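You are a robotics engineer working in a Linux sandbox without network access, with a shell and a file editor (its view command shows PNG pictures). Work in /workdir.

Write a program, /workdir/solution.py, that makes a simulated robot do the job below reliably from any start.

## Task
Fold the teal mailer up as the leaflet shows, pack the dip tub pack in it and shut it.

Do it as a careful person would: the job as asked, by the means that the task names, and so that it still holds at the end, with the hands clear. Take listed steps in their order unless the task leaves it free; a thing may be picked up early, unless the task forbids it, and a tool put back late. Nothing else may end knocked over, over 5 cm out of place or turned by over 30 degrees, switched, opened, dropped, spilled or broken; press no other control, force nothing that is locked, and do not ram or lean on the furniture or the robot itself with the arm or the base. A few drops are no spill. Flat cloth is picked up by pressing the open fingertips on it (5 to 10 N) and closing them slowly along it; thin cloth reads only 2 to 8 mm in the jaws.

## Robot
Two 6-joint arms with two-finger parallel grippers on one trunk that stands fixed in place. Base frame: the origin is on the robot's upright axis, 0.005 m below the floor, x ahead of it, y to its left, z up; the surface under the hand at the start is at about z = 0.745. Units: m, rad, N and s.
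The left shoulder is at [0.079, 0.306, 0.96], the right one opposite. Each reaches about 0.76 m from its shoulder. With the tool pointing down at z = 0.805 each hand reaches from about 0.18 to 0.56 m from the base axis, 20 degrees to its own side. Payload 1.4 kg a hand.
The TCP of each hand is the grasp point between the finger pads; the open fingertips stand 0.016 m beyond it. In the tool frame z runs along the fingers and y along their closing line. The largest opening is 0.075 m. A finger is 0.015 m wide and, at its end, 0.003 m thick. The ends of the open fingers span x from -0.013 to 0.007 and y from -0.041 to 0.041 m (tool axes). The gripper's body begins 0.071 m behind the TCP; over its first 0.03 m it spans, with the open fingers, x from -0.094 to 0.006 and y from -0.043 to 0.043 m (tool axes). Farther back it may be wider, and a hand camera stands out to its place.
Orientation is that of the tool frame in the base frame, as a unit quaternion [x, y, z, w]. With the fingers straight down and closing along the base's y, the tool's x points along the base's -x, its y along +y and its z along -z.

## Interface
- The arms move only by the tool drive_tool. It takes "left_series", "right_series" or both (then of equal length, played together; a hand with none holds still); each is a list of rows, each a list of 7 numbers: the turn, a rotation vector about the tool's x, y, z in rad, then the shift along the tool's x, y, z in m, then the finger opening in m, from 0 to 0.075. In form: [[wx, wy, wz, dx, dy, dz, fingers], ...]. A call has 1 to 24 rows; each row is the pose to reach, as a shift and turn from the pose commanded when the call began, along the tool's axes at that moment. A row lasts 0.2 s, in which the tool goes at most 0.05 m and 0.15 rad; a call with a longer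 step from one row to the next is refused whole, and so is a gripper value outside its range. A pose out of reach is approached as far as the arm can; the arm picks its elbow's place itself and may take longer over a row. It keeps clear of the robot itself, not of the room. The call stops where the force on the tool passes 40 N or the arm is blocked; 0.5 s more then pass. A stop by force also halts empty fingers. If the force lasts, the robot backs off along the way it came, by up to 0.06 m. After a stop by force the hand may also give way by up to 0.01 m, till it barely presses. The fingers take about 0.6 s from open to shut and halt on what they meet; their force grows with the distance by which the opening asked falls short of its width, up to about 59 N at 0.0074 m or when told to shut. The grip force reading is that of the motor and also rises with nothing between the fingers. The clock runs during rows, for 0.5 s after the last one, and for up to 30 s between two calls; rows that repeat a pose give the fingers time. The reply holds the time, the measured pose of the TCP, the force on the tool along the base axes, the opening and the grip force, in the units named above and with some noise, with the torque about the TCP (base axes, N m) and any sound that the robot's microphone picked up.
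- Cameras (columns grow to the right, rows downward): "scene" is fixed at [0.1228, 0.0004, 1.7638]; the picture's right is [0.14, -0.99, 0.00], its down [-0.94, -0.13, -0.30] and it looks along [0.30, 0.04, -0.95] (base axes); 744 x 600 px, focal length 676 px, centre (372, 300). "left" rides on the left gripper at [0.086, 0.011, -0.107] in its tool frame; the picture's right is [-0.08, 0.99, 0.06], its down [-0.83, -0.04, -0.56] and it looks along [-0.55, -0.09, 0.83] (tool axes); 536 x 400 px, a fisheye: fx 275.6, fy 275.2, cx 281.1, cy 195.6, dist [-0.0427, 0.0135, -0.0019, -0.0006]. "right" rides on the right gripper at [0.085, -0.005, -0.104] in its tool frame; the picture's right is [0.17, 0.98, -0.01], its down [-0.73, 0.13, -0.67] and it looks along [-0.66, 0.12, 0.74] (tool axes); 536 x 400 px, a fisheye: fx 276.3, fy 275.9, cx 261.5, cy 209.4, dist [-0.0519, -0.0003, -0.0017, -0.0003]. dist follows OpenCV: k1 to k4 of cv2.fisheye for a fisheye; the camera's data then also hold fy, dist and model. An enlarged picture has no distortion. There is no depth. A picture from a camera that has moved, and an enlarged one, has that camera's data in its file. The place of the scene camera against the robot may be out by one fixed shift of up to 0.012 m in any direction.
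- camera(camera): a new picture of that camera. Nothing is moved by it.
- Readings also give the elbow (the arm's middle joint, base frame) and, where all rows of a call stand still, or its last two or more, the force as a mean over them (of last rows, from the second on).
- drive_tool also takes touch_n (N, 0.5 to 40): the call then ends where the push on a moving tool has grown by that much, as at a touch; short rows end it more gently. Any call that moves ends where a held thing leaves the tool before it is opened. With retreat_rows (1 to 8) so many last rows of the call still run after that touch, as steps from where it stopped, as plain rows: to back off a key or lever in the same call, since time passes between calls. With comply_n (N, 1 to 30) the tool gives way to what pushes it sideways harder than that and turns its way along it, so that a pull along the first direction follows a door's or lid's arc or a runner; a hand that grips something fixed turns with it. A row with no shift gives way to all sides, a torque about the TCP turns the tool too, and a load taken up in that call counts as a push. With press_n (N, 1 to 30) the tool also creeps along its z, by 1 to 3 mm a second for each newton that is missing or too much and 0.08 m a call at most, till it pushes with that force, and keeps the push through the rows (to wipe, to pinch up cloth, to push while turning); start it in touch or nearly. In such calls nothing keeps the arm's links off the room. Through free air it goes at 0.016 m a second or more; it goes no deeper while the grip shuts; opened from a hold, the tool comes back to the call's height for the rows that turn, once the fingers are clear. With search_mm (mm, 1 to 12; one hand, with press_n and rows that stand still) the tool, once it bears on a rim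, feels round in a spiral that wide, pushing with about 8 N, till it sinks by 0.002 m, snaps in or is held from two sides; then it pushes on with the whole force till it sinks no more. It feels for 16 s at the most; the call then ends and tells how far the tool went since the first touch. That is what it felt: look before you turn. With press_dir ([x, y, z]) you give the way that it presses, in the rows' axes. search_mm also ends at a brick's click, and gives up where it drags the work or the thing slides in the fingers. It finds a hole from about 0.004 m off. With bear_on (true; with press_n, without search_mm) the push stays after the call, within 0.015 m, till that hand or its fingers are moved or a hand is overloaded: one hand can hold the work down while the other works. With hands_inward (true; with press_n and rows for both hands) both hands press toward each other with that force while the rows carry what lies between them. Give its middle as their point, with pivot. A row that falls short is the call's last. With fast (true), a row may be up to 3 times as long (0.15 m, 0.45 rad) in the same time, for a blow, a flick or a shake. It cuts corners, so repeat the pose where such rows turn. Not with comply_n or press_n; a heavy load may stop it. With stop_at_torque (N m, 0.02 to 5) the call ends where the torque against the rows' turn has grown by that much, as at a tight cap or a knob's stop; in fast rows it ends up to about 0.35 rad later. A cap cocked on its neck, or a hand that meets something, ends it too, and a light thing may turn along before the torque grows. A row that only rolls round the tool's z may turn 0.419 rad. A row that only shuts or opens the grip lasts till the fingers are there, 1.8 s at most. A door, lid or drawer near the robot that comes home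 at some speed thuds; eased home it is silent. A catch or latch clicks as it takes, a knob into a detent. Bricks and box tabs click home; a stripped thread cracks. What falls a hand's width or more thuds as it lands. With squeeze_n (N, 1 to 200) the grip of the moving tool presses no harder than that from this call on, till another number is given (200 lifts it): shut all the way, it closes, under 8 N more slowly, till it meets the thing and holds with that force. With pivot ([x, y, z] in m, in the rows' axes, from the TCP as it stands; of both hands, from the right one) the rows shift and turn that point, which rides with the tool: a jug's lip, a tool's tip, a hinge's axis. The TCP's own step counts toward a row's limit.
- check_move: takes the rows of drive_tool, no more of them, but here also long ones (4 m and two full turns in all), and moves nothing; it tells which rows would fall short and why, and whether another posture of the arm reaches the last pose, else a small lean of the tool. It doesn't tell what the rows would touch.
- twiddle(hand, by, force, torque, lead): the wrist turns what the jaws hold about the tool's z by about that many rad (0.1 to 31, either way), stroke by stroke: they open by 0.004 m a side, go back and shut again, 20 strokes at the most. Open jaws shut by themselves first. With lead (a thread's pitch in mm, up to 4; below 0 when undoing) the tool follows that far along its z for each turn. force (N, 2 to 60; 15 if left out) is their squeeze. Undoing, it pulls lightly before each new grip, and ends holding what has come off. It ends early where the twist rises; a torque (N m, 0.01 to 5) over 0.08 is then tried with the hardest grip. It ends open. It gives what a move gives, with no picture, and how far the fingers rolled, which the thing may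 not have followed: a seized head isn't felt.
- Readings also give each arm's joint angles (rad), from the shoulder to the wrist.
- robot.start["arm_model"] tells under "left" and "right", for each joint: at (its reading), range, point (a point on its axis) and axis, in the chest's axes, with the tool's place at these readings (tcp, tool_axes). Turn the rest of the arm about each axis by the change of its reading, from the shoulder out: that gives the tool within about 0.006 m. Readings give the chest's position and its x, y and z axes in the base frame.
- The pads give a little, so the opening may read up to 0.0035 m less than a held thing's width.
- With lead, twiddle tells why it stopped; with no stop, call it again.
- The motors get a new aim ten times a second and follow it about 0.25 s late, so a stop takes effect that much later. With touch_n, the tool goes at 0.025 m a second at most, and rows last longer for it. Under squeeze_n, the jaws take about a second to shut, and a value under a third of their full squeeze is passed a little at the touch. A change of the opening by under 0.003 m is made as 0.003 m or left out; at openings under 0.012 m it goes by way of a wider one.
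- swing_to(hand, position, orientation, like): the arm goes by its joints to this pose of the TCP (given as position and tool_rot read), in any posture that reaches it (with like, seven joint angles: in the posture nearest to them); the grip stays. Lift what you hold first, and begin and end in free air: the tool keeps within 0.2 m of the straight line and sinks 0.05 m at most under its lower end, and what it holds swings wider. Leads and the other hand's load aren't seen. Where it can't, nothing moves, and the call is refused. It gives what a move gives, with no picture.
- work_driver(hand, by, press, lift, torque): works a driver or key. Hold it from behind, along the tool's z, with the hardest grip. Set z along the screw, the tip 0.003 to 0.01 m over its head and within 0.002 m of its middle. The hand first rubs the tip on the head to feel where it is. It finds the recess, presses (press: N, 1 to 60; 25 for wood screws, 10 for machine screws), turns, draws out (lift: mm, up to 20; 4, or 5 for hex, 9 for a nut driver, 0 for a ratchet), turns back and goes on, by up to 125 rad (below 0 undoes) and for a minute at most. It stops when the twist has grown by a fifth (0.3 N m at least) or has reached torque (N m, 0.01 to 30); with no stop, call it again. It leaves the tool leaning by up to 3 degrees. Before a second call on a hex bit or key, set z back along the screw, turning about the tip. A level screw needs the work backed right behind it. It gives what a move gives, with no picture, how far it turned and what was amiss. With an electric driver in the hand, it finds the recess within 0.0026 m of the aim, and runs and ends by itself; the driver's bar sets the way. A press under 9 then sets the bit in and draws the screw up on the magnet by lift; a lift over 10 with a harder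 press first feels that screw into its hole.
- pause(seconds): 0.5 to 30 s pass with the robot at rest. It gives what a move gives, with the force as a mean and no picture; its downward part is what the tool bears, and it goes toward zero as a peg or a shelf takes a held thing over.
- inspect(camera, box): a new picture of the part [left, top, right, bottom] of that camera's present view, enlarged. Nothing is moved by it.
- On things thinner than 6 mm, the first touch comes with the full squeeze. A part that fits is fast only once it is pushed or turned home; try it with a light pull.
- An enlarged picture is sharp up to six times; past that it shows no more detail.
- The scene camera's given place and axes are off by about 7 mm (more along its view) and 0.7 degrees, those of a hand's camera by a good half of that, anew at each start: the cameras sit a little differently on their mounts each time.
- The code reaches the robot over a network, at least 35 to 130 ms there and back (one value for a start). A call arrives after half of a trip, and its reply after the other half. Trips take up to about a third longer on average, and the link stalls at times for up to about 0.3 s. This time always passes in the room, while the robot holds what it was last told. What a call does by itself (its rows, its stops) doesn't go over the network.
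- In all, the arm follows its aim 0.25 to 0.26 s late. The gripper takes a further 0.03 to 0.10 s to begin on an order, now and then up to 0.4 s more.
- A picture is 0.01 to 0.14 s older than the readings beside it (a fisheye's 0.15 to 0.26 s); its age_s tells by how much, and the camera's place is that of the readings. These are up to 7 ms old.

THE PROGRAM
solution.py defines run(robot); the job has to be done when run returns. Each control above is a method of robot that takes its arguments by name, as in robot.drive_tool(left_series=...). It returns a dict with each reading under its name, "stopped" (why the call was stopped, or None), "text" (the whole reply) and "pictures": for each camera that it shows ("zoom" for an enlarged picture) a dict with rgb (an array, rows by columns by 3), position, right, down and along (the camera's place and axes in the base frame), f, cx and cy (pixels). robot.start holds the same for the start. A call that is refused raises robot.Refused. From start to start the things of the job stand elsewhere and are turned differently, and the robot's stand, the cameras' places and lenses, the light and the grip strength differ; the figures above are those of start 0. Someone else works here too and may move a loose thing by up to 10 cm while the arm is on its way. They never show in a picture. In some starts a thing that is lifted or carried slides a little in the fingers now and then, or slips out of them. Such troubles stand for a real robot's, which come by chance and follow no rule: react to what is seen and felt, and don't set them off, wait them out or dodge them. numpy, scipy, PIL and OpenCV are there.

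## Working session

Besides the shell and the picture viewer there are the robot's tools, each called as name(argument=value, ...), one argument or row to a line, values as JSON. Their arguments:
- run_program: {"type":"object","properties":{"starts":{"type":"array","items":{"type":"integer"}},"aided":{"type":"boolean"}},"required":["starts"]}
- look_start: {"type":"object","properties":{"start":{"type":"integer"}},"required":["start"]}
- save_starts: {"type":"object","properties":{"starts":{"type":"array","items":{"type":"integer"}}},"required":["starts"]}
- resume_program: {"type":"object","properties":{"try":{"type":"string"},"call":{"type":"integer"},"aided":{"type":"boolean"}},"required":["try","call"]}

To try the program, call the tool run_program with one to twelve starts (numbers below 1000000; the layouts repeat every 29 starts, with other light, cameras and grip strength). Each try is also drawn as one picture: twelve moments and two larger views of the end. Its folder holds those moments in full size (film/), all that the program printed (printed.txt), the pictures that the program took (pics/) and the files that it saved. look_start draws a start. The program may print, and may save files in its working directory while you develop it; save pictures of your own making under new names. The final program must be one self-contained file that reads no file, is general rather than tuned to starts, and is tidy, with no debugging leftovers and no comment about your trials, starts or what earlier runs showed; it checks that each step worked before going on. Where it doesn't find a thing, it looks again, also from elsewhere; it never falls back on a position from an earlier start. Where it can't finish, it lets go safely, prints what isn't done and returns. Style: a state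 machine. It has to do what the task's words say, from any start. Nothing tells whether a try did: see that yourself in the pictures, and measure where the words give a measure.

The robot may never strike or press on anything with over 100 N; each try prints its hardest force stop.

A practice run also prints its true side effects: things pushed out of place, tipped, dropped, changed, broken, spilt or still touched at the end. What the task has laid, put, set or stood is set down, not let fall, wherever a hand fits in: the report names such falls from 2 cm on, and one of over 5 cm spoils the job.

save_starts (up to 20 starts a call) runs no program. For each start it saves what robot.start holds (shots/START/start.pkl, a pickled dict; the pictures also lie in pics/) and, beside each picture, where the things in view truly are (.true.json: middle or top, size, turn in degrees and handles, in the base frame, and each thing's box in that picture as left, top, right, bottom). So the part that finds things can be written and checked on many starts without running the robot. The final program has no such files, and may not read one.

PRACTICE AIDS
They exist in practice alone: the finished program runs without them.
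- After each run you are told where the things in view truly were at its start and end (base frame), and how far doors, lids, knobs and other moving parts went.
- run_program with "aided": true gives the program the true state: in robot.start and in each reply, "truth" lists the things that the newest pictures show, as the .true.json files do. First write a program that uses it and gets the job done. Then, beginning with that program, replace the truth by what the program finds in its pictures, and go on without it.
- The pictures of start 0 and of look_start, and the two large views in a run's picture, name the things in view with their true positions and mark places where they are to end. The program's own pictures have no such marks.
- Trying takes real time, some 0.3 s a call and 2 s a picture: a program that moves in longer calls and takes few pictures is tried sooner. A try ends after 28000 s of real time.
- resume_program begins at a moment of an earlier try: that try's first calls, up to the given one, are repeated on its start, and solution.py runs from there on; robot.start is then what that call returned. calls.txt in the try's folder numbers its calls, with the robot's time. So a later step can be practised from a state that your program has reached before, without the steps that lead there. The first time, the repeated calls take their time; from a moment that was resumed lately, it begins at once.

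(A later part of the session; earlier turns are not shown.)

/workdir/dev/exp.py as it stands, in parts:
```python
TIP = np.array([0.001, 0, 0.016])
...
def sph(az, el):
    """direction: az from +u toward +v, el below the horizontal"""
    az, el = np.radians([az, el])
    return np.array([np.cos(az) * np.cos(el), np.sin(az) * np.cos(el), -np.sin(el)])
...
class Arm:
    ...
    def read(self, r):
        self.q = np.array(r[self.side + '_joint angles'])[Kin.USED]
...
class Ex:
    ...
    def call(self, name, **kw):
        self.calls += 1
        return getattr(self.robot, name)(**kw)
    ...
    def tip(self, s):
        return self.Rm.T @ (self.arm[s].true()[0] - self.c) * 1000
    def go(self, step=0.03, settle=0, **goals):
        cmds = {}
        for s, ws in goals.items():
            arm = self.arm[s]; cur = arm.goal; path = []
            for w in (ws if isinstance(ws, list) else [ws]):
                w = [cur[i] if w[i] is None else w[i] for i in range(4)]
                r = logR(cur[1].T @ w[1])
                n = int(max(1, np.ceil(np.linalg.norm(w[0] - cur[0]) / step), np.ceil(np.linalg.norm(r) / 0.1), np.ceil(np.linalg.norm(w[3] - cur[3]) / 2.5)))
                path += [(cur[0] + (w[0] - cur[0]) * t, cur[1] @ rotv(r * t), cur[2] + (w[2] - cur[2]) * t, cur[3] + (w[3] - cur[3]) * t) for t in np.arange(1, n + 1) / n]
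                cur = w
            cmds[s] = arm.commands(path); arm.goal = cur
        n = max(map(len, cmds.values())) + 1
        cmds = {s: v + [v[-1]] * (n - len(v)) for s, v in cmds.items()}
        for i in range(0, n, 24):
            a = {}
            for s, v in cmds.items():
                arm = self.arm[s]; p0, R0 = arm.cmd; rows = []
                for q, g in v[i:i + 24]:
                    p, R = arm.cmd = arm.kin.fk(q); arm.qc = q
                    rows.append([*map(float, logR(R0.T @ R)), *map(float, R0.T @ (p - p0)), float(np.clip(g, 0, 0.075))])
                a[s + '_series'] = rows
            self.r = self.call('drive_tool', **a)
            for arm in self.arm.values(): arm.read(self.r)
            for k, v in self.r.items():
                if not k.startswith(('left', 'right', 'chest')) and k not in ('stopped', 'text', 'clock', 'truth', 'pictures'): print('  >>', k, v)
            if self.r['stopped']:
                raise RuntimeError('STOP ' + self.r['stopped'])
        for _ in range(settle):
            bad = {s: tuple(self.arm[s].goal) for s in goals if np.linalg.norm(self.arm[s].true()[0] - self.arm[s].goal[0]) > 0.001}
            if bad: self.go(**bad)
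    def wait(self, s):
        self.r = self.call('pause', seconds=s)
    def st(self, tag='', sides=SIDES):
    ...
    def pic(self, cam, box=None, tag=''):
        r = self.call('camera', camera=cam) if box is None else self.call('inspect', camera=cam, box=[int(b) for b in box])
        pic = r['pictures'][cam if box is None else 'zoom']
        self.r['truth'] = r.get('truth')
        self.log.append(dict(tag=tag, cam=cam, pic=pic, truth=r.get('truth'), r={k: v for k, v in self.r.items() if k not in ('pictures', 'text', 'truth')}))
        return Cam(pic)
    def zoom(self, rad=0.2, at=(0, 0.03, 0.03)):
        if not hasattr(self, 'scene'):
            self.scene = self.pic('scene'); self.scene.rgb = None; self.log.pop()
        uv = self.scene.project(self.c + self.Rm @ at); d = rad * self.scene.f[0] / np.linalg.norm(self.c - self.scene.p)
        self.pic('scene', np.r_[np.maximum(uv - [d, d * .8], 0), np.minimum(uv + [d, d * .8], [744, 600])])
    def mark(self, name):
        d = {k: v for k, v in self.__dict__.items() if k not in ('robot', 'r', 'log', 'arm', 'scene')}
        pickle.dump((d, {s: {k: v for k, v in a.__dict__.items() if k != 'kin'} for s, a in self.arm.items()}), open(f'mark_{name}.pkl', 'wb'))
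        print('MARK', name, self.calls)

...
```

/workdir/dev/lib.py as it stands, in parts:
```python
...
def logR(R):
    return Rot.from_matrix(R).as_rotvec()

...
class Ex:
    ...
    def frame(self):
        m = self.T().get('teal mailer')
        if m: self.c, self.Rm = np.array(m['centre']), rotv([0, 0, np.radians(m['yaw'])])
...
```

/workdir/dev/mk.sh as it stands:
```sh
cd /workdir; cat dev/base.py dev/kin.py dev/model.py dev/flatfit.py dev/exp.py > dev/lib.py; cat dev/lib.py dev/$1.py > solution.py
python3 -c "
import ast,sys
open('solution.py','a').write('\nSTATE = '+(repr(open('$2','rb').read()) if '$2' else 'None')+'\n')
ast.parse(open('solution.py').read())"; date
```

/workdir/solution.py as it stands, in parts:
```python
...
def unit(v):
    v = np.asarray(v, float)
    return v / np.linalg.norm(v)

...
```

run_program(
  starts=[1],
  aided=true,
)

```text
start 1: the program ran to its end; ended at 72 s after 50 calls; force stops 0; side effects: tub mailer is still touched; picture: runs/011_start1/film.png
truly, at the start (base frame, m): teal mailer middle [0.304, 0.076, 0.737], turned -93.0 degrees; dip tub pack middle [0.604, -0.197, 0.756], turned 151.0 degrees; teal mailer inside top [0.308, 0.076, 0.738], turned -93.0 degrees; teal mailer left outer wall middle [0.311, 0.199, 0.737], turned to -0.0 degrees (shut 90.0, open 0.0); teal mailer left front ear middle [0.234, 0.195, 0.737], turned to -0.0 degrees (shut 90.0, open 0.0); teal mailer left wall top middle [0.313, 0.229, 0.737], turned to 0.0 degrees (shut 90.0, open 0.0); teal mailer left back ear middle [0.387, 0.187, 0.737], turned to 0.0 degrees (shut 90.0, open 0.0); teal mailer left inner wall middle [0.314, 0.259, 0.737], turned to 0.0 degrees (shut 90.0, open 0.0); teal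 mailer front wall middle [0.227, 0.08, 0.737], turned to -0.0 degrees (shut 90.0, open 0.0); teal mailer back wall middle [0.382, 0.072, 0.737], turned to -0.0 degrees (shut 90.0, open 0.0); teal mailer left lid wing middle [0.465, 0.171, 0.737], turned to 0.0 degrees (shut 90.0, open 0.0); teal mailer lid middle [0.459, 0.068, 0.737], turned to -0.0 degrees (shut 90.0, open 0.0); teal mailer right outer wall middle [0.298, -0.047, 0.737], turned to -0.0 degrees (shut 90.0, open 0.0); teal mailer right front ear middle [0.221, -0.035, 0.737], turned to -0.0 degrees (shut 90.0, open 0.0); teal mailer right back ear middle [0.375, -0.043, 0.737], turned to 0.0 degrees (shut 90.0, open 0.0); teal mailer right wall top middle [0.296, -0.077, 0.737], turned to 0.0 degrees (shut 90.0, open 0.0)
truly, at the end (base frame, m): teal mailer middle [0.304, 0.076, 0.737], turned -93.0 degrees; dip tub pack middle [0.604, -0.197, 0.756], turned 151.0 degrees; teal mailer inside top [0.308, 0.076, 0.738], turned -93.0 degrees; teal mailer right inner wall middle [0.295, -0.107, 0.738], turned to 1.0 degrees (shut 90.0, open 0.0); teal mailer left outer wall middle [0.311, 0.199, 0.737], turned to 0.0 degrees (shut 90.0, open 0.0); teal mailer right wall top middle [0.296, -0.077, 0.737], turned to 0.8 degrees (shut 90.0, open 0.0); teal mailer front wall middle [0.227, 0.081, 0.737], turned to 0.0 degrees (shut 90.0, open 0.0); teal mailer back wall middle [0.383, 0.072, 0.737], turned to 0.0 degrees (shut 90.0, open 0.0); teal mailer left front ear middle [0.234, 0.195, 0.737], turned to 0.0 degrees (shut 90.0, open 0.0); teal mailer right outer wall middle [0.298, -0.047, 0.737], turned to -0.0 degrees (shut 90.0, open 0.0); teal mailer left wall top middle [0.313, 0.23, 0.737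], turned to -0.0 degrees (shut 90.0, open 0.0); teal mailer left back ear middle [0.387, 0.187, 0.737], turned to 0.0 degrees (shut 90.0, open 0.0); teal mailer left inner wall middle [0.314, 0.259, 0.737], turned to -0.0 degrees (shut 90.0, open 0.0); teal mailer right back ear middle [0.375, -0.043, 0.737], turned to 0.0 degrees (shut 90.0, open 0.0); teal mailer right front ear middle [0.222, -0.034, 0.737], turned to 0.0 degrees (shut 90.0, open 0.0); teal mailer lid middle [0.459, 0.068, 0.737], turned to -0.0 degrees (shut 90.0, open 0.0)
truly, parts that move: teal mailer left outer wall turns from 90 (shut) to 0 (open) degrees: -0 at the start, -0 to -0 on the way, 0 at the end; teal mailer left front ear turns from 90 (shut) to 0 (open) degrees: -0 at the start, -0 to -0 on the way, 0 at the end; teal mailer left wall top turns from 90 (shut) to 0 (open) degrees: 0 at the start, 0 to 0 on the way, -0 at the end; teal mailer left back ear turns from 90 (shut) to 0 (open) degrees: 0 at the start, 0 to 0 on the way, 0 at the end; teal mailer left inner wall turns from 90 (shut) to 0 (open) degrees: 0 at the start, 0 to 0 on the way, -0 at the end; teal mailer front wall turns from 90 (shut) to 0 (open) degrees: -0 at the start, -0 to -0 on the way, 0 at the end; teal mailer back wall turns from 90 (shut) to 0 (open) degrees: -0 at the start, -0 to -0 on the way, 0 at the end; teal mailer left lid wing turns from 90 (shut) to 0 (open) degrees: 0 at the start, 0 to 0 on the way, 0 at the end
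--- 85 3 0 [215.3 -2.0 -3.5]
push t=13 r[205.9 -3.0 -2.4] e[0 -3 0] F[-3.1 0.5 -2.4] m[0 0 0]-93/0 
h2 t=14 r[205.7 -2.4 -0.1] e[-0 1 0] F[-3.4 -0.1 -2.0] m[0 0 0]-93/0 Ro=1
h6 t=15 r[205.9 -2.7 2.7] e[0 0 -1] F[-2.9 0.1 0.7] m[0 0 0]-93/0 Ri=1 Ro=2 Rt=1
h14 t=17 r[204.4 -2.3 12.7] e[-2 1 1] F[-2.9 0.1 -0.9] m[0 0 0]-93/0 Ri=3 Ro=5 Rt=3
rel t=18 m[0 0 0]-93/0 Ri=1 Rt=1
--- 72 3 0 [216.3 -0.0 -2.5]
push t=23 r[205.3 0.9 -2.2] e[-0 1 0] F[-3.1 -0.0 -2.1] m[0 0 0]-93/0 Ri=1 Rt=1
h2 t=24 r[205.3 1.3 -0.2] e[0 0 0] F[-3.0 -0.1 0.2] m[0 0 0]-93/0 Ri=1 Ro=1 Rt=1
h6 t=26 r[205.3 1.5 2.8] e[-0 1 -1] F[-2.8 -0.2 0.6] m[0 0 0]-93/0 Ri=1 Ro=2 Rt=1
h14 t=28 r[204.7 0.9 11.5] e[-1 0 -0] F[-2.7 -0.1 0.3] m[0 0 0]-93/0 Ri=2 Ro=5 Rt=3
rel t=29 m[0 0 0]-93/0 Ri=1 Rt=1
--- 85 6 0 [214.7 -2.6 -3.2]
push t=34 r[205.4 -1.9 -3.0] e[-0 -2 -0] F[-5.8 0.3 -2.0] m[0 0 0]-93/0 Ri=1 Rt=1
h2 t=35 r[205.2 -1.7 -1.9] e[-0 0 -1] F[-6.1 -0.1 -1.3] m[0 0 0]-93/0 Ri=1 Rt=1
h6 t=36 r[204.9 -1.2 2.4] e[-1 1 -1] F[-5.9 -0.2 -0.3] m[0 0 0]-93/0 Ri=2 Ro=1 Rt=2
h14 t=38 r[203.9 -1.3 10.3] e[-2 1 -1] F[-5.7 0.1 0.0] m[0 0 0]-93/0 Ri=4 Ro=4 Rt=4
rel t=39 m[0 0 0]-93/0 Ri=1 Rt=1
--- 72 6 0 [215.4 -1.0 -2.6]
push t=44 r[204.6 0.7 -1.8] e[-1 1 1] F[-6.1 -0.0 -2.9] m[0 0 0]-93/0 Ri=1 Rt=1
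h2 t=45 r[204.1 1.3 -0.6] e[-0 1 -1] F[-6.1 -0.2 -0.7] m[0 0 0]-93/0 Ri=1 Rt=1
h6 t=47 r[204.5 1.1 3.1] e[-0 0 -1] F[-6.0 -0.2 -0.3] m[0 0 0]-93/0 Ri=1 Ro=2 Rt=1
h14 t=48 r[203.3 1.1 12.2] e[-1 0 -0] F[-5.5 0.1 0.7] m[0 0 0]-93/0 Ri=4 Ro=4 Rt=4
rel t=50 m[0 0 0]-93/0 Ri=1 Rt=1
--- 45 4 30 [215.9 -1.1 -0.1]
push t=55 r[199.1 1.0 10.4] e[4 1 2] F[-9.9 0.4 -7.0] m[0 0 0]-93/0 Ri=1 Rt=1
h2 t=57 r[192.9 4.0 19.2] e[-6 3 7] F[-2.8 0.2 -1.4] m[0 0 0]-93/0 Ri=1 Ro=1 Rt=1
h6 t=58 r[192.3 3.7 21.8] e[-7 3 5] F[-1.5 -0.3 -0.5] m[0 0 0]-93/0 Ri=1 Ro=1 Rt=1
h14 t=60 r[192.4 3.4 30.5] e[-7 2 6] F[-1.5 -0.2 -0.6] m[0 0 0]-93/0 Ri=1 Ro=1 Rt=1
rel t=61 m[0 0 0]-93/0 Ri=1 Ro=1 Rt=1
--- 30 4 30 [213.9 -1.3 0.8]
push t=66 r[197.0 -0.9 13.5] e[-1 -1 3] F[-4.2 -0.2 -3.6] m[0 0 0]-93/0 Ri=1 Ro=1 Rt=1
h2 t=67 r[193.4 -2.8 18.8] e[-4 -2 3] F[-0.6 0.2 0.5] m[0 0 0]-93/0 Ri=1 Ro=4 Rt=2
h6 t=69 r[194.1 -1.6 22.0] e[-3 -1 2] F[-1.5 -0.0 0.1] m[0 0 0]-93/0 Ri=2 Ro=5 Rt=2
h14 t=70 r[193.7 -0.9 30.6] e[-3 0 3] F[-0.8 -0.3 0.3] m[0 0 0]-93/0 Ri=3 Ro=8 Rt=4
rel t=72 m[0 0 0]-93/0 Ri=1 Rt=1
```

```bash
cd /workdir
cat > dev/e5.py <<'E'
def main(b, a, w, H):
    P = b.P
    zl, xl = sph(0,55), [-1,0,0]
    b.go(left=[P([-65,28,40],zl,xl,0),P([-65,28,8])])
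    b.go(step=.003,left=P([-65,28,1],F=[0,0,-10]))
    zr, xr = unit([-0.45,0.25,-1]), [1,0,0]
    end = -w-H; u=55
    b.go(right=[P([u,end-25,40],zr,xr,0),P([u,end-7,6])])
    b.go(step=.003,right=P([u,end-7,-1],F=[0,0,-2])); b.st('down'); b.zoom()
    b.go(step=.003,right=[P([u,end,-1],F=[0,1,-2]),P(F=[0,3,-2])]); b.st('push',['right'])
    e = b.tip('right')
    b.go(step=0.003,right=[P(e+[0,0,2],F=[0,3,0]),P(e+[0,2,14],F=[0,3,0])]); b.st(f'h',['right'])
    def at(ang, r):
        t=np.radians(ang); return np.array([u,-w-r*np.cos(t)-4*np.sin(t),r*np.sin(t)-4*np.cos(t)])
    for ang,r in ((25,48),(35,44),(45,42)):
        b.go(step=0.004,right=P(at(ang,r),unit([-0.45,0.7,-1]),xr,F=[0,1,0])); b.st(f'a{ang}',['right'])
    last=45
    for top in (60,90,120,150):
        for ang in range(last+15,top+1,15):
            b.go(step=0.006,right=P(at(ang,42)))
            if ang>=top-30: b.st(f'a{ang}',['right'])
        b.pic('right')
        b.go(step=0.01,right=[P(at(x,42)) for x in range(top-15,29,-15)]+[P(at(30,55))]); b.st('rel',[]); last=30
        b.wait(5); b.st('wait',[])
    b.go(right=P([u+50,end-20,60])); b.wait(20); b.st('wait',[]); b.zoom()
E
sh dev/mk.sh e5
```

```text
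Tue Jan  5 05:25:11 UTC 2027
```

run_program(
  starts=[1],
  aided=true,
)

```text
start 1: the program ran to its end; ended at 128 s after 51 calls; force stops 0; side effects: tub mailer is still touched; picture: runs/012_start1/film.png
truly, at the start (base frame, m): teal mailer middle [0.304, 0.076, 0.737], turned -93.0 degrees; dip tub pack middle [0.604, -0.197, 0.756], turned 151.0 degrees; teal mailer inside top [0.308, 0.076, 0.738], turned -93.0 degrees; teal mailer left outer wall middle [0.311, 0.199, 0.737], turned to -0.0 degrees (shut 90.0, open 0.0); teal mailer left front ear middle [0.234, 0.195, 0.737], turned to -0.0 degrees (shut 90.0, open 0.0); teal mailer left wall top middle [0.313, 0.229, 0.737], turned to 0.0 degrees (shut 90.0, open 0.0); teal mailer left back ear middle [0.387, 0.187, 0.737], turned to 0.0 degrees (shut 90.0, open 0.0); teal mailer left inner wall middle [0.314, 0.259, 0.737], turned to 0.0 degrees (shut 90.0, open 0.0); teal mailer front wall middle [0.227, 0.08, 0.737], turned to -0.0 degrees (shut 90.0, open 0.0); teal mailer back wall middle [0.382, 0.072, 0.737], turned to -0.0 degrees (shut 90.0, open 0.0); teal mailer left lid wing middle [0.465, 0.171, 0.737], turned to 0.0 degrees (shut 90.0, open 0.0); teal mailer lid middle [0.459, 0.068, 0.737], turned to -0.0 degrees (shut 90.0, open 0.0); teal mailer right outer wall middle [0.298, -0.047, 0.737], turned to -0.0 degrees (shut 90.0, open 0.0); teal mailer right front ear middle [0.221, -0.035, 0.737], turned to -0.0 degrees (shut 90.0, open 0.0); teal mailer right back ear middle [0.375, -0.043, 0.737], turned to 0.0 degrees (shut 90.0, open 0.0); teal mailer right wall top middle [0.296, -0.077, 0.737], turned to 0.0 degrees (shut 90.0, open 0.0)
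truly, at the end (base frame, m): teal mailer middle [0.304, 0.076, 0.737], turned -93.0 degrees; dip tub pack middle [0.604, -0.197, 0.756], turned 151.0 degrees; teal mailer inside top [0.308, 0.075, 0.738], turned -93.0 degrees; teal mailer left outer wall middle [0.311, 0.199, 0.737], turned to 0.0 degrees (shut 90.0, open 0.0); teal mailer left back ear middle [0.387, 0.186, 0.737], turned to 0.0 degrees (shut 90.0, open 0.0); teal mailer left wall top middle [0.313, 0.229, 0.737], turned to -0.0 degrees (shut 90.0, open 0.0); teal mailer back wall middle [0.382, 0.071, 0.737], turned to 0.0 degrees (shut 90.0, open 0.0); teal mailer left front ear middle [0.234, 0.195, 0.737], turned to 0.0 degrees (shut 90.0, open 0.0); teal mailer left inner wall middle [0.314, 0.259, 0.737], turned to -0.0 degrees (shut 90.0, open 0.0); teal mailer front wall middle [0.227, 0.08, 0.737], turned to -0.0 degrees (shut 90.0, open 0.0); teal mailer left lid wing middle [0.465, 0.171, 0.737], turned to 0.0 degrees (shut 90.0, open 0.0); teal mailer lid middle [0.459, 0.067, 0.737], turned to -0.0 degrees (shut 90.0, open 0.0); teal mailer right back ear middle [0.375, -0.043, 0.737], turned to -0.0 degrees (shut 90.0, open 0.0); teal mailer right outer wall middle [0.298, -0.047, 0.737], turned to -0.0 degrees (shut 90.0, open 0.0); teal mailer right front ear middle [0.221, -0.035, 0.737], turned to -0.0 degrees (shut 90.0, open 0.0); teal mailer right inner wall middle [0.294, -0.107, 0.737], turned to 0.0 degrees (shut 90.0, open 0.0)
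truly, parts that move: teal mailer left outer wall turns from 90 (shut) to 0 (open) degrees: -0 at the start, -0 to -0 on the way, 0 at the end; teal mailer left front ear turns from 90 (shut) to 0 (open) degrees: -0 at the start, -0 to -0 on the way, 0 at the end; teal mailer left wall top turns from 90 (shut) to 0 (open) degrees: 0 at the start, 0 to 0 on the way, -0 at the end; teal mailer left back ear turns from 90 (shut) to 0 (open) degrees: 0 at the start, 0 to 0 on the way, 0 at the end; teal mailer left inner wall turns from 90 (shut) to 0 (open) degrees: 0 at the start, 0 to 0 on the way, -0 at the end; teal mailer front wall turns from 90 (shut) to 0 (open) degrees: -0 at the start, -0 to -0 on the way, -0 at the end; teal mailer back wall turns from 90 (shut) to 0 (open) degrees: -0 at the start, -0 to -0 on the way, 0 at the end; teal mailer left lid wing turns from 90 (shut) to 0 (open) degrees: 0 at the start, 0 to 0 on the way, 0 at the end
down t=10 l[-67.9 22.1 -0.6] e[-3 -6 -2] F[0.9 0.5 -11.4] r[282.4 -71.1 134.6] e[227 41 136] F[-45.7 24.4 -114.5] m[0 0 0]-93/0 
push t=12 r[289.9 -53.6 130.5] e[235 51 132] F[-44.9 26.2 -100.7] m[0 0 0]-93/0 
h t=30 r[457.3 -105.9 266.9] e[167 -54 122] F[-9.8 71.1 -156.3] m[0 0 0]-93/0 
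a25 t=46 r[246.6 -29.6 110.9] e[192 67 94] F[-48.9 -13.1 56.2] m[0 0 0]-93/0 
a35 t=47 r[247.7 -18.1 118.4] e[193 71 96] F[-50.8 -16.4 60.0] m[0 0 0]-93/0 
a45 t=48 r[251.8 -10.2 123.7] e[197 74 97] F[-52.2 -18.4 63.0] m[0 0 0]-93/0 
a60 t=49 r[255.1 -5.2 128.2] e[200 70 94] F[-51.9 -18.4 62.2] m[0 0 0]-93/0 
rel t=51 m[0 0 0]-93/0 
wait t=57 m[0 0 0]-93/0 
a60 t=60 r[252.4 -4.4 128.9] e[197 71 95] F[-51.7 -17.6 60.3] m[0 0 0]-93/0 
a75 t=61 r[260.9 3.0 132.5] e[206 69 93] F[-53.6 -18.2 63.0] m[0 0 0]-93/0 
a90 t=62 r[266.1 10.5 131.1] e[211 66 89] F[-53.4 -18.0 62.9] m[0 0 0]-93/0 
rel t=65 m[0 0 0]-93/0 
wait t=70 m[0 0 0]-93/0 
a90 t=75 r[265.4 11.2 132.7] e[210 66 91] F[-53.4 -18.0 61.8] m[0 0 0]-93/0 
a105 t=76 r[273.0 18.9 130.5] e[218 63 89] F[-54.6 -18.6 64.3] m[0 0 0]-93/0 
a120 t=77 r[279.9 26.3 127.7] e[225 60 89] F[-55.4 -19.2 65.6] m[0 0 0]-93/0 
rel t=81 m[0 0 0]-93/0 
wait t=86 m[0 0 0]-93/0 
a120 t=94 r[280.2 26.0 126.7] e[225 60 88] F[-55.7 -19.2 66.4] m[0 0 0]-93/0 
a135 t=95 r[287.1 30.9 119.3] e[232 55 87] F[-56.6 -20.3 69.4] m[0 0 0]-93/0 
a150 t=96 r[291.4 35.1 111.0] e[236 52 87] F[-57.2 -21.6 71.9] m[0 0 0]-93/0 
rel t=100 m[0 0 0]-93/0 
wait t=106 m[0 0 0]-93/0 
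wait t=128 m[0 0 0]-93/0
```

```bash
cd /workdir; python3 - <<'E'
s=open('dev/exp.py').read()
s=s.replace("            self.r = self.call('drive_tool', **a)\n","            chk = self.call('check_move', **a)\n            if 'short' in chk['text']:\n                raise RuntimeError('CHECK ' + chk['text'][:400])\n            self.r = self.call('drive_tool', **a)\n")
s=s.replace("    def wait(self, s):","""    def probe(self, s, poses):
        arm = self.arm[s]; p0, R0 = arm.cmd; rows = []
        for p, R, g, F in poses:
            p, R = p - R @ TIP - arm.dp, arm.dR.T @ R
            rows.append([*map(float, logR(R0.T @ R)), *map(float, R0.T @ (p - p0)), float(g)])
        return self.call('check_move', **{s + '_series': rows})['text']
    def wait(self, s):""")
open('dev/exp.py','w').write(s)
E
cat > dev/e6.py <<'E'
def main(b, a, w, H):
    P = b.P
    zl, xl = sph(0,55), [-1,0,0]
    b.go(left=[P([-65,28,20],zl,xl,0)])
    zr, xr = unit([-0.45,0.25,-1]), [1,0,0]
    try: b.go(right=[P([55,-130,40],zr,xr,0)])
    except RuntimeError as e: print(e)
    b.go(right=P([250,40,60],sph(180,60),[1,0,0],0))
    for el,xl,xr in ((90,[0,-1,0],[0,-1,0]),(90,[-1,0,0],[1,0,0]),(70,[-1,0,0],[1,0,0]),(55,[-1,0,0],[1,0,0]),(70,[0,-1,0],[0,-1,0]),(55,[0,-1,0],[0,-1,0])):
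        b.go(left=P([0,40,30],sph(0,el),xl,0))
        print(el,xl,b.probe('right',[P([240-10*i,40,30],sph(180,el),xr,0) for i in range(24)]))
    b.go(left=P([-250,40,80],sph(0,90),[0,-1,0],0))
    for el,x in ((90,[1,0,0]),(90,[0,-1,0]),(60,[0,-1,0]),(60,[1,0,0]),(35,[1,0,0])):
        print(el,x,b.probe('right',[P([80,40-10*i,10],sph(90,el),x,0) for i in range(24)]))
    b.go(right=P([200,-40,130],sph(0,50),[0,-1,0],75)); b.pic('right')
    b.go(right=P([250,20,130],sph(-90,70),[1,1,0],75)); b.pic('right')
E
sh dev/mk.sh e6
```

```text
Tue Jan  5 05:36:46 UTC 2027
```

run_program(
  starts=[1],
  aided=true,
)

```text
start 1: the program ran to its end; ended at 5 s after 4 calls; force stops 0; side effects: none; picture: runs/013_start1/film.png
truly, at the start (base frame, m): teal mailer middle [0.304, 0.076, 0.737], turned -93.0 degrees; dip tub pack middle [0.604, -0.197, 0.756], turned 151.0 degrees; teal mailer inside top [0.308, 0.076, 0.738], turned -93.0 degrees; teal mailer left outer wall middle [0.311, 0.199, 0.737], turned to -0.0 degrees (shut 90.0, open 0.0); teal mailer left front ear middle [0.234, 0.195, 0.737], turned to -0.0 degrees (shut 90.0, open 0.0); teal mailer left wall top middle [0.313, 0.229, 0.737], turned to 0.0 degrees (shut 90.0, open 0.0); teal mailer left back ear middle [0.387, 0.187, 0.737], turned to 0.0 degrees (shut 90.0, open 0.0); teal mailer left inner wall middle [0.314, 0.259, 0.737], turned to 0.0 degrees (shut 90.0, open 0.0); teal mailer front wall middle [0.227, 0.08, 0.737], turned to -0.0 degrees (shut 90.0, open 0.0); teal mailer back wall middle [0.382, 0.072, 0.737], turned to -0.0 degrees (shut 90.0, open 0.0); teal mailer left lid wing middle [0.465, 0.171, 0.737], turned to 0.0 degrees (shut 90.0, open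 0.0); teal mailer lid middle [0.459, 0.068, 0.737], turned to -0.0 degrees (shut 90.0, open 0.0); teal mailer right outer wall middle [0.298, -0.047, 0.737], turned to -0.0 degrees (shut 90.0, open 0.0); teal mailer right front ear middle [0.221, -0.035, 0.737], turned to -0.0 degrees (shut 90.0, open 0.0); teal mailer right back ear middle [0.375, -0.043, 0.737], turned to 0.0 degrees (shut 90.0, open 0.0); teal mailer right wall top middle [0.296, -0.077, 0.737], turned to 0.0 degrees (shut 90.0, open 0.0)
truly, at the end (base frame, m): teal mailer middle [0.304, 0.076, 0.737], turned -93.0 degrees; dip tub pack middle [0.604, -0.197, 0.756], turned 151.0 degrees; teal mailer inside top [0.308, 0.076, 0.738], turned -93.0 degrees; teal mailer left outer wall middle [0.311, 0.199, 0.737], turned to -0.0 degrees (shut 90.0, open 0.0); teal mailer left back ear middle [0.387, 0.187, 0.737], turned to 0.0 degrees (shut 90.0, open 0.0); teal mailer back wall middle [0.382, 0.072, 0.737], turned to -0.0 degrees (shut 90.0, open 0.0); teal mailer left wall top middle [0.313, 0.229, 0.737], turned to 0.0 degrees (shut 90.0, open 0.0); teal mailer left front ear middle [0.234, 0.195, 0.737], turned to -0.0 degrees (shut 90.0, open 0.0); teal mailer left inner wall middle [0.314, 0.259, 0.737], turned to 0.0 degrees (shut 90.0, open 0.0); teal mailer front wall middle [0.227, 0.08, 0.737], turned to -0.0 degrees (shut 90.0, open 0.0); teal mailer left lid wing middle [0.465, 0.171, 0.737], turned to 0.0 degrees (shut 90.0, open 0.0); teal mailer lid middle [0.459, 0.068, 0.737], turned to -0.0 degrees (shut 90.0, open 0.0); teal mailer right back ear middle [0.375, -0.043, 0.737], turned to 0.0 degrees (shut 90.0, open 0.0); teal mailer right outer wall middle [0.298, -0.047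, 0.737], turned to -0.0 degrees (shut 90.0, open 0.0); teal mailer right front ear middle [0.221, -0.035, 0.737], turned to -0.0 degrees (shut 90.0, open 0.0); teal mailer tuck flap middle [0.531, 0.064, 0.737], turned to -0.0 degrees (shut 90.0, open 0.0)
truly, parts that move: teal mailer left outer wall turns from 90 (shut) to 0 (open) degrees: -0 at the start, -0 to -0 on the way, -0 at the end; teal mailer left front ear turns from 90 (shut) to 0 (open) degrees: -0 at the start, -0 to -0 on the way, -0 at the end; teal mailer left wall top turns from 90 (shut) to 0 (open) degrees: 0 at the start, 0 to 0 on the way, 0 at the end; teal mailer left back ear turns from 90 (shut) to 0 (open) degrees: 0 at the start, 0 to 0 on the way, 0 at the end; teal mailer left inner wall turns from 90 (shut) to 0 (open) degrees: 0 at the start, 0 to 0 on the way, 0 at the end; teal mailer front wall turns from 90 (shut) to 0 (open) degrees: -0 at the start, -0 to -0 on the way, -0 at the end; teal mailer back wall turns from 90 (shut) to 0 (open) degrees: -0 at the start, -0 to -0 on the way, -0 at the end; teal mailer left lid wing turns from 90 (shut) to 0 (open) degrees: 0 at the start, 0 to 0 on the way, 0 at the end
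CHECK right hand would fall short: row 10, 11, 12, 13, 14, 15, 16, 17, 18, 19 (row 10: the arm would meet the robot's body; short by 0.016 m and 0.052 rad; no clear posture reaches the last pose from here)
ERR RuntimeError('CHECK right hand would fall short: row 3, 4, 5, 6, 7, 8, 9, 10 (row 3: joint 4 at its end (1 is at the shoulder); short by 0.011 m and 0.017 rad; no clear posture reaches the last pose from here; it does with the tool turned by [-0.524, 0.07, -0.052] rad about the base axes)') [358, 371, 308] b.go(right=P([250,40,60],sph(180,60),[1,0,0],0))
```

```bash
cd /workdir; sed -i '/try: b.go/d; /except RuntimeError/d' dev/e6.py; sed -i "s/return self.call('check_move', \*\*{s + '_series': rows})\['text'\]/t = self.call('check_move', **{s + '_series': rows})['text']\n        return t[t.find('('):][:60] if '(' in t else t/" dev/exp.py; sh dev/mk.sh e6
```

```text
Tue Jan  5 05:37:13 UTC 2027
```

run_program(
  starts=[1],
  aided=true,
)

```text
start 1: the program ran to its end; ended at 28 s after 29 calls; force stops 0; side effects: none; picture: runs/014_start1/film.png
truly, at the start (base frame, m): teal mailer middle [0.304, 0.076, 0.737], turned -93.0 degrees; dip tub pack middle [0.604, -0.197, 0.756], turned 151.0 degrees; teal mailer inside top [0.308, 0.076, 0.738], turned -93.0 degrees; teal mailer left outer wall middle [0.311, 0.199, 0.737], turned to -0.0 degrees (shut 90.0, open 0.0); teal mailer left front ear middle [0.234, 0.195, 0.737], turned to -0.0 degrees (shut 90.0, open 0.0); teal mailer left wall top middle [0.313, 0.229, 0.737], turned to 0.0 degrees (shut 90.0, open 0.0); teal mailer left back ear middle [0.387, 0.187, 0.737], turned to 0.0 degrees (shut 90.0, open 0.0); teal mailer left inner wall middle [0.314, 0.259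, 0.737], turned to 0.0 degrees (shut 90.0, open 0.0); teal mailer front wall middle [0.227, 0.08, 0.737], turned to -0.0 degrees (shut 90.0, open 0.0); teal mailer back wall middle [0.382, 0.072, 0.737], turned to -0.0 degrees (shut 90.0, open 0.0); teal mailer left lid wing middle [0.465, 0.171, 0.737], turned to 0.0 degrees (shut 90.0, open 0.0); teal mailer lid middle [0.459, 0.068, 0.737], turned to -0.0 degrees (shut 90.0, open 0.0); teal mailer right outer wall middle [0.298, -0.047, 0.737], turned to -0.0 degrees (shut 90.0, open 0.0); teal mailer right front ear middle [0.221, -0.035, 0.737], turned to -0.0 degrees (shut 90.0, open 0.0); teal mailer right back ear middle [0.375, -0.043, 0.737], turned to 0.0 degrees (shut 90.0, open 0.0); teal mailer right wall top middle [0.296, -0.077, 0.737], turned to 0.0 degrees (shut 90.0, open 0.0)
truly, at the end (base frame, m): teal mailer middle [0.304, 0.076, 0.737], turned -93.0 degrees; dip tub pack middle [0.604, -0.197, 0.756], turned 151.0 degrees; teal mailer inside top [0.308, 0.076, 0.738], turned -93.0 degrees; teal mailer right inner wall middle [0.294, -0.107, 0.737], turned to 0.0 degrees (shut 90.0, open 0.0); teal mailer left inner wall middle [0.314, 0.259, 0.737], turned to 0.0 degrees (shut 90.0, open 0.0); teal mailer left wall top middle [0.313, 0.229, 0.737], turned to 0.0 degrees (shut 90.0, open 0.0); teal mailer right wall top middle [0.296, -0.077, 0.737], turned to 0.0 degrees (shut 90.0, open 0.0); teal mailer left outer wall middle [0.311, 0.199, 0.737], turned to -0.0 degrees (shut 90.0, open 0.0); teal mailer right outer wall middle [0.298, -0.047, 0.737], turned to -0.0 degrees (shut 90.0, open 0.0); teal mailer left back ear middle [0.387, 0.187, 0.737], turned to 0.0 degrees (shut 90.0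, open 0.0); teal mailer right back ear middle [0.375, -0.043, 0.737], turned to 0.0 degrees (shut 90.0, open 0.0); teal mailer left front ear middle [0.234, 0.195, 0.737], turned to -0.0 degrees (shut 90.0, open 0.0); teal mailer right front ear middle [0.221, -0.035, 0.737], turned to -0.0 degrees (shut 90.0, open 0.0); teal mailer left lid wing middle [0.465, 0.171, 0.737], turned to 0.0 degrees (shut 90.0, open 0.0); teal mailer right lid wing middle [0.453, -0.036, 0.737], turned to 0.0 degrees (shut 90.0, open 0.0); teal mailer back wall middle [0.382, 0.072, 0.737], turned to -0.0 degrees (shut 90.0, open 0.0)
truly, parts that move: teal mailer left outer wall turns from 90 (shut) to 0 (open) degrees: -0 at the start, -0 to -0 on the way, -0 at the end; teal mailer left front ear turns from 90 (shut) to 0 (open) degrees: -0 at the start, -0 to -0 on the way, -0 at the end; teal mailer left wall top turns from 90 (shut) to 0 (open) degrees: 0 at the start, 0 to 0 on the way, 0 at the end; teal mailer left back ear turns from 90 (shut) to 0 (open) degrees: 0 at the start, 0 to 0 on the way, 0 at the end; teal mailer left inner wall turns from 90 (shut) to 0 (open) degrees: 0 at the start, 0 to 0 on the way, 0 at the end; teal mailer front wall turns from 90 (shut) to 0 (open) degrees: -0 at the start, -0 to -0 on the way, -0 at the end; teal mailer back wall turns from 90 (shut) to 0 (open) degrees: -0 at the start, -0 to -0 on the way, -0 at the end; teal mailer left lid wing turns from 90 (shut) to 0 (open) degrees: 0 at the start, 0 to 0 on the way, 0 at the end
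90 [0, -1, 0] (row 10: the arm would meet the other arm; short by 0.01 m a
90 [-1, 0, 0] (row 2: the arm would meet the other arm; short by 0.01 m an
70 [-1, 0, 0] (row 14: the arm would meet the other arm; short by 0.008 m 
55 [-1, 0, 0] every row is in reach
70 [0, -1, 0] (row 24: the arm would meet the other arm; short by 0.009 m 
55 [0, -1, 0] every row is in reach
90 [1, 0, 0] (row 16: the arm would meet the robot's body; short by 0.01 
90 [0, -1, 0] (row 19: the arm would meet the robot's body; short by 0.011
60 [0, -1, 0] (row 4: the arm would meet the robot's body; short by 0.01 m
60 [1, 0, 0] (row 11: the arm would meet the robot's body; short by 0.01 
35 [1, 0, 0] (row 2: the arm would meet the robot's body; short by 0.01 m
ERR RuntimeError('unreachable right [ 0.2536 -0.1216  0.867 ] [0.8502 0.7007 1.4831 1.5059 1.9327 1.0443]') [359, 377, 295, 257] b.go(right=P([200,-40,130],sph(0,50),[0,-1,0],75)); b.pic('right')
```

```bash
cd /workdir
cat > dev/e5.py <<'E'
def main(b, a, w, H):
    P = b.P
    b.go(left=[P([-75,20,40],sph(0,75),[0,-1,0],0),P([-75,20,8])], right=[P([75,20,40],sph(180,75),[0,-1,0],0),P([75,20,8])])
    b.go(step=.003,left=P([-75,20,0],F=[0,0,-3]), right=P([75,20,0],F=[0,0,-3])); b.st()
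    b.go(step=.008,left=P([-5,85,0],F=[0,0,-3]), right=P([145,92,0],F=[0,0,-3])); b.st()
    b.go(left=P([-5,85,40]), right=P([145,92,40])); b.frame(); b.zoom(.3); b.mark('drag')
    zl, xl = sph(0,55), [-1,0,0]
    b.go(left=[P([-65,28,40],zl,xl,0),P([-65,28,8])])
    b.go(step=.003,left=P([-65,28,1],F=[0,0,-10]))
    zr, xr = unit([-0.45,0.25,-1]), [1,0,0]
    end = -w-H; u=55
    b.go(right=[P([u,end-25,40],zr,xr,0),P([u,end-7,6])])
    b.go(step=.003,right=P([u,end-7,-1],F=[0,0,-2])); b.st('down'); b.zoom()
    b.go(step=.003,right=[P([u,end,-1],F=[0,1,-2]),P(F=[0,3,-2])]); b.st('push',['right'])
    e = b.tip('right')
    b.go(step=0.003,right=[P(e+[0,0,2],F=[0,3,0]),P(e+[0,2,14],F=[0,3,0])]); b.st(f'h',['right'])
    def at(ang, r):
        t=np.radians(ang); return np.array([u,-w-r*np.cos(t)-4*np.sin(t),r*np.sin(t)-4*np.cos(t)])
    for ang,r in ((25,48),(35,44),(45,42)):
        b.go(step=0.004,right=P(at(ang,r),unit([-0.45,0.7,-1]),xr,F=[0,1,0])); b.st(f'a{ang}',['right'])
    last=45
    for top in (60,90,120,150):
        for ang in range(last+15,top+1,15):
            b.go(step=0.006,right=P(at(ang,42)))
            if ang>=top-30: b.st(f'a{ang}',['right'])
        b.pic('right')
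        b.go(step=0.01,right=[P(at(x,42)) for x in range(top-15,29,-15)]+[P(at(30,55))]); b.st('rel',[]); last=30
        b.wait(5); b.st('wait',[])
    b.go(right=P([u+50,end-20,60])); b.wait(20); b.st('wait',[]); b.zoom()
E
sh dev/mk.sh e5
```

```text
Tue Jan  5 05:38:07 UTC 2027
```

run_program(
  starts=[1],
  aided=true,
)

```text
start 1: the program ran to its end; ended at 27 s after 24 calls; force stops 0; side effects: tub mailer is still touched; picture: runs/015_start1/film.png
truly, at the start (base frame, m): teal mailer middle [0.304, 0.076, 0.737], turned -93.0 degrees; dip tub pack middle [0.604, -0.197, 0.756], turned 151.0 degrees; teal mailer inside top [0.308, 0.076, 0.738], turned -93.0 degrees; teal mailer left outer wall middle [0.311, 0.199, 0.737], turned to -0.0 degrees (shut 90.0, open 0.0); teal mailer left front ear middle [0.234, 0.195, 0.737], turned to -0.0 degrees (shut 90.0, open 0.0); teal mailer left wall top middle [0.313, 0.229, 0.737], turned to 0.0 degrees (shut 90.0, open 0.0); teal mailer left back ear middle [0.387, 0.187, 0.737], turned to 0.0 degrees (shut 90.0, open 0.0); teal mailer left inner wall middle [0.314, 0.259, 0.737], turned to 0.0 degrees (shut 90.0, open 0.0); teal mailer front wall middle [0.227, 0.08, 0.737], turned to -0.0 degrees (shut 90.0, open 0.0); teal mailer back wall middle [0.382, 0.072, 0.737], turned to -0.0 degrees (shut 90.0, open 0.0); teal mailer left lid wing middle [0.465, 0.171, 0.737], turned to 0.0 degrees (shut 90.0, open 0.0); teal mailer lid middle [0.459, 0.068, 0.737], turned to -0.0 degrees (shut 90.0, open 0.0); teal mailer right outer wall middle [0.298, -0.047, 0.737], turned to -0.0 degrees (shut 90.0, open 0.0); teal mailer right front ear middle [0.221, -0.035, 0.737],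 turned to -0.0 degrees (shut 90.0, open 0.0); teal mailer right back ear middle [0.375, -0.043, 0.737], turned to 0.0 degrees (shut 90.0, open 0.0); teal mailer right wall top middle [0.296, -0.077, 0.737], turned to 0.0 degrees (shut 90.0, open 0.0)
truly, at the end (base frame, m): teal mailer middle [0.353, 0.014, 0.737], turned -89.0 degrees; dip tub pack middle [0.604, -0.197, 0.756], turned 151.0 degrees; teal mailer inside top [0.357, 0.014, 0.738], turned -89.0 degrees; teal mailer left outer wall middle [0.351, 0.137, 0.737], turned to 0.0 degrees (shut 90.0, open 0.0); teal mailer right front ear middle [0.278, -0.102, 0.737], turned to 0.0 degrees (shut 90.0, open 0.0); teal mailer left back ear middle [0.428, 0.13, 0.737], turned to 0.0 degrees (shut 90.0, open 0.0); teal mailer front wall middle [0.275, 0.013, 0.737], turned to -0.0 degrees (shut 90.0, open 0.0); teal mailer left wall top middle [0.351, 0.168, 0.737], turned to 0.0 degrees (shut 90.0, open 0.0); teal mailer back wall middle [0.432, 0.016, 0.737], turned to 0.0 degrees (shut 90.0, open 0.0); teal mailer left front ear middle [0.274, 0.128, 0.737], turned to 0.0 degrees (shut 90.0, open 0.0); teal mailer left inner wall middle [0.35, 0.197, 0.737], turned to -0.0 degrees (shut 90.0, open 0.0); teal mailer right outer wall middle [0.355, -0.109, 0.737], turned to 0.0 degrees (shut 90.0, open 0.0); teal mailer left lid wing middle [0.506, 0.121, 0.737], turned to 0.0 degrees (shut 90.0, open 0.0); teal mailer right wall top middle [0.356, -0.139, 0.737], turned to 0.0 degrees (shut 90.0, open 0.0); teal mailer lid middle [0.508, 0.017, 0.737], turned to 0.0 degrees (shut 90.0, open 0.0); teal mailer right inner wall middle [0.356, -0.169, 0.737], turned to 0.0 degrees (shut 90.0, open 0.0)
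truly, parts that move: teal mailer left outer wall turns from 90 (shut) to 0 (open) degrees: -0 at the start, -0 to -0 on the way, 0 at the end; teal mailer left front ear turns from 90 (shut) to 0 (open) degrees: -0 at the start, -0 to -0 on the way, 0 at the end; teal mailer left wall top turns from 90 (shut) to 0 (open) degrees: 0 at the start, 0 to 0 on the way, 0 at the end; teal mailer left back ear turns from 90 (shut) to 0 (open) degrees: 0 at the start, 0 to 0 on the way, 0 at the end; teal mailer left inner wall turns from 90 (shut) to 0 (open) degrees: 0 at the start, 0 to 0 on the way, -0 at the end; teal mailer front wall turns from 90 (shut) to 0 (open) degrees: -0 at the start, -0 to -0 on the way, -0 at the end; teal mailer back wall turns from 90 (shut) to 0 (open) degrees: -0 at the start, -0 to -0 on the way, 0 at the end; teal mailer left lid wing turns from 90 (shut) to 0 (open) degrees: 0 at the start, 0 to 0 on the way, 0 at the end
 t=6 l[-78.4 17.1 -2.4] e[-3 -3 -2] F[0.4 0.2 -1.8] r[77.1 18.1 1.2] e[2 -2 1] F[-0.7 0.1 -4.2] m[0 0 0]-93/0 
 t=10 l[-10.8 79.3 -1.6] e[-6 -6 -2] F[0.7 0.4 -2.6] r[140.2 85.5 -2.3] e[-5 -7 -2] F[1.5 0.7 -2.1] m[53 51 0]-90/0 
MARK drag 10
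down t=23 l[-68.4 20.8 -0.7] e[-3 -7 -2] F[0.8 0.7 -11.5] r[60.4 -115.5 -2.7] e[5 -3 -2] F[-1.1 0.8 -3.3] m[0 0 0]-89/0 
push t=25 r[60.6 -114.3 -2.6] e[6 -9 -2] F[-2.0 6.1 -8.0] m[0 0 0]-89/0 
h t=27 r[52.7 -96.0 19.1] e[-8 16 8] F[0.4 0.2 -0.3] m[0 0 0]-89/0 
ERR RuntimeError("CHECK right hand would fall short: row 4, 5, 6 (row 4: the arm would meet the robot's body; short by 0.0 m and 0.07 rad; no clear posture reaches the last pose from here; it does with the tool turned by [-0.192, 0.175, -0.052] rad about the base axes)") [359, 384, 308] b.go(step=0.004,right=P(at(ang,r),unit([-0.45,0.7,-1]),xr,F=[0,1,0])); b.st(f'a{ang}',['right'])
```

```bash
cd /workdir; cat > dev/e7.py <<'E'
def main(b, a, w, H):
    P = b.P
    zl, xl = sph(0,55), [-1,0,0]
    b.go(left=[P([-65,0,40],zl,xl,0),P([-65,0,8])])
    b.go(step=.003,left=P([-65,0,1],F=[0,0,-10]))
    zr, xr = sph(180,85), [0,-1,0]
    end = a+2*H+2
    b.go(right=[P([end+25,0,40],zr,xr,0),P([end+8,0,5])])
    b.go(step=.003,right=P([end+8,0,-2.5],F=[0,0,-1.5]))
    b.go(step=.003,right=[P([end,0,-2.5],F=[-1,0,-1.5]),P(F=[-3,0,-1.5])]); b.st('push',['right'])
    e = b.tip('right')
    b.go(step=0.003,right=[P(e+[0,0,2],F=[-3,0,0]),P(e+[-2,0,20],F=[-3,0,0])]); b.st(f'h',['right'])
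    b.go(step=0.003,right=[P(e+[-8,0,35],sph(180,45),xr,F=[-2,0,0])]); b.st(f'h',['right'])
    def at(ang, r):
        t=np.radians(ang); return np.array([a+r*np.cos(t)+3*np.sin(t),0,r*np.sin(t)-3*np.cos(t)])
    for ang,r in ((30,85),(45,60),(60,42)):
        b.go(step=0.004,right=P(at(ang,r),F=[-0.5,0,0])); b.st(f'a{ang}',['right'])
    last=45
    for top in (60,90,120,150,165):
        for ang in range(last+15,top+1,15):
            b.go(step=0.006,right=P(at(ang,42)))
            if ang>=top-15: b.st(f'a{ang}',['right'])
        b.go(step=0.01,right=[P(at(x,42)) for x in range(top-15,59,-15)]+[P(at(25,80)),P(at(12,130))]); b.st('rel',[]); last=45
        b.wait(5); b.st('wait',[])
        b.go(step=0.01,right=[P(at(7,120)),P(at(10,90)),P(at(30,55))]); 
    b.go(right=P([end+30,0,30])); b.wait(20); b.st('wait',[]); b.zoom()
E
sh dev/mk.sh e7 runs/015_start1/mark_drag.pkl
```

```text
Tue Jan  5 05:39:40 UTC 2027
```

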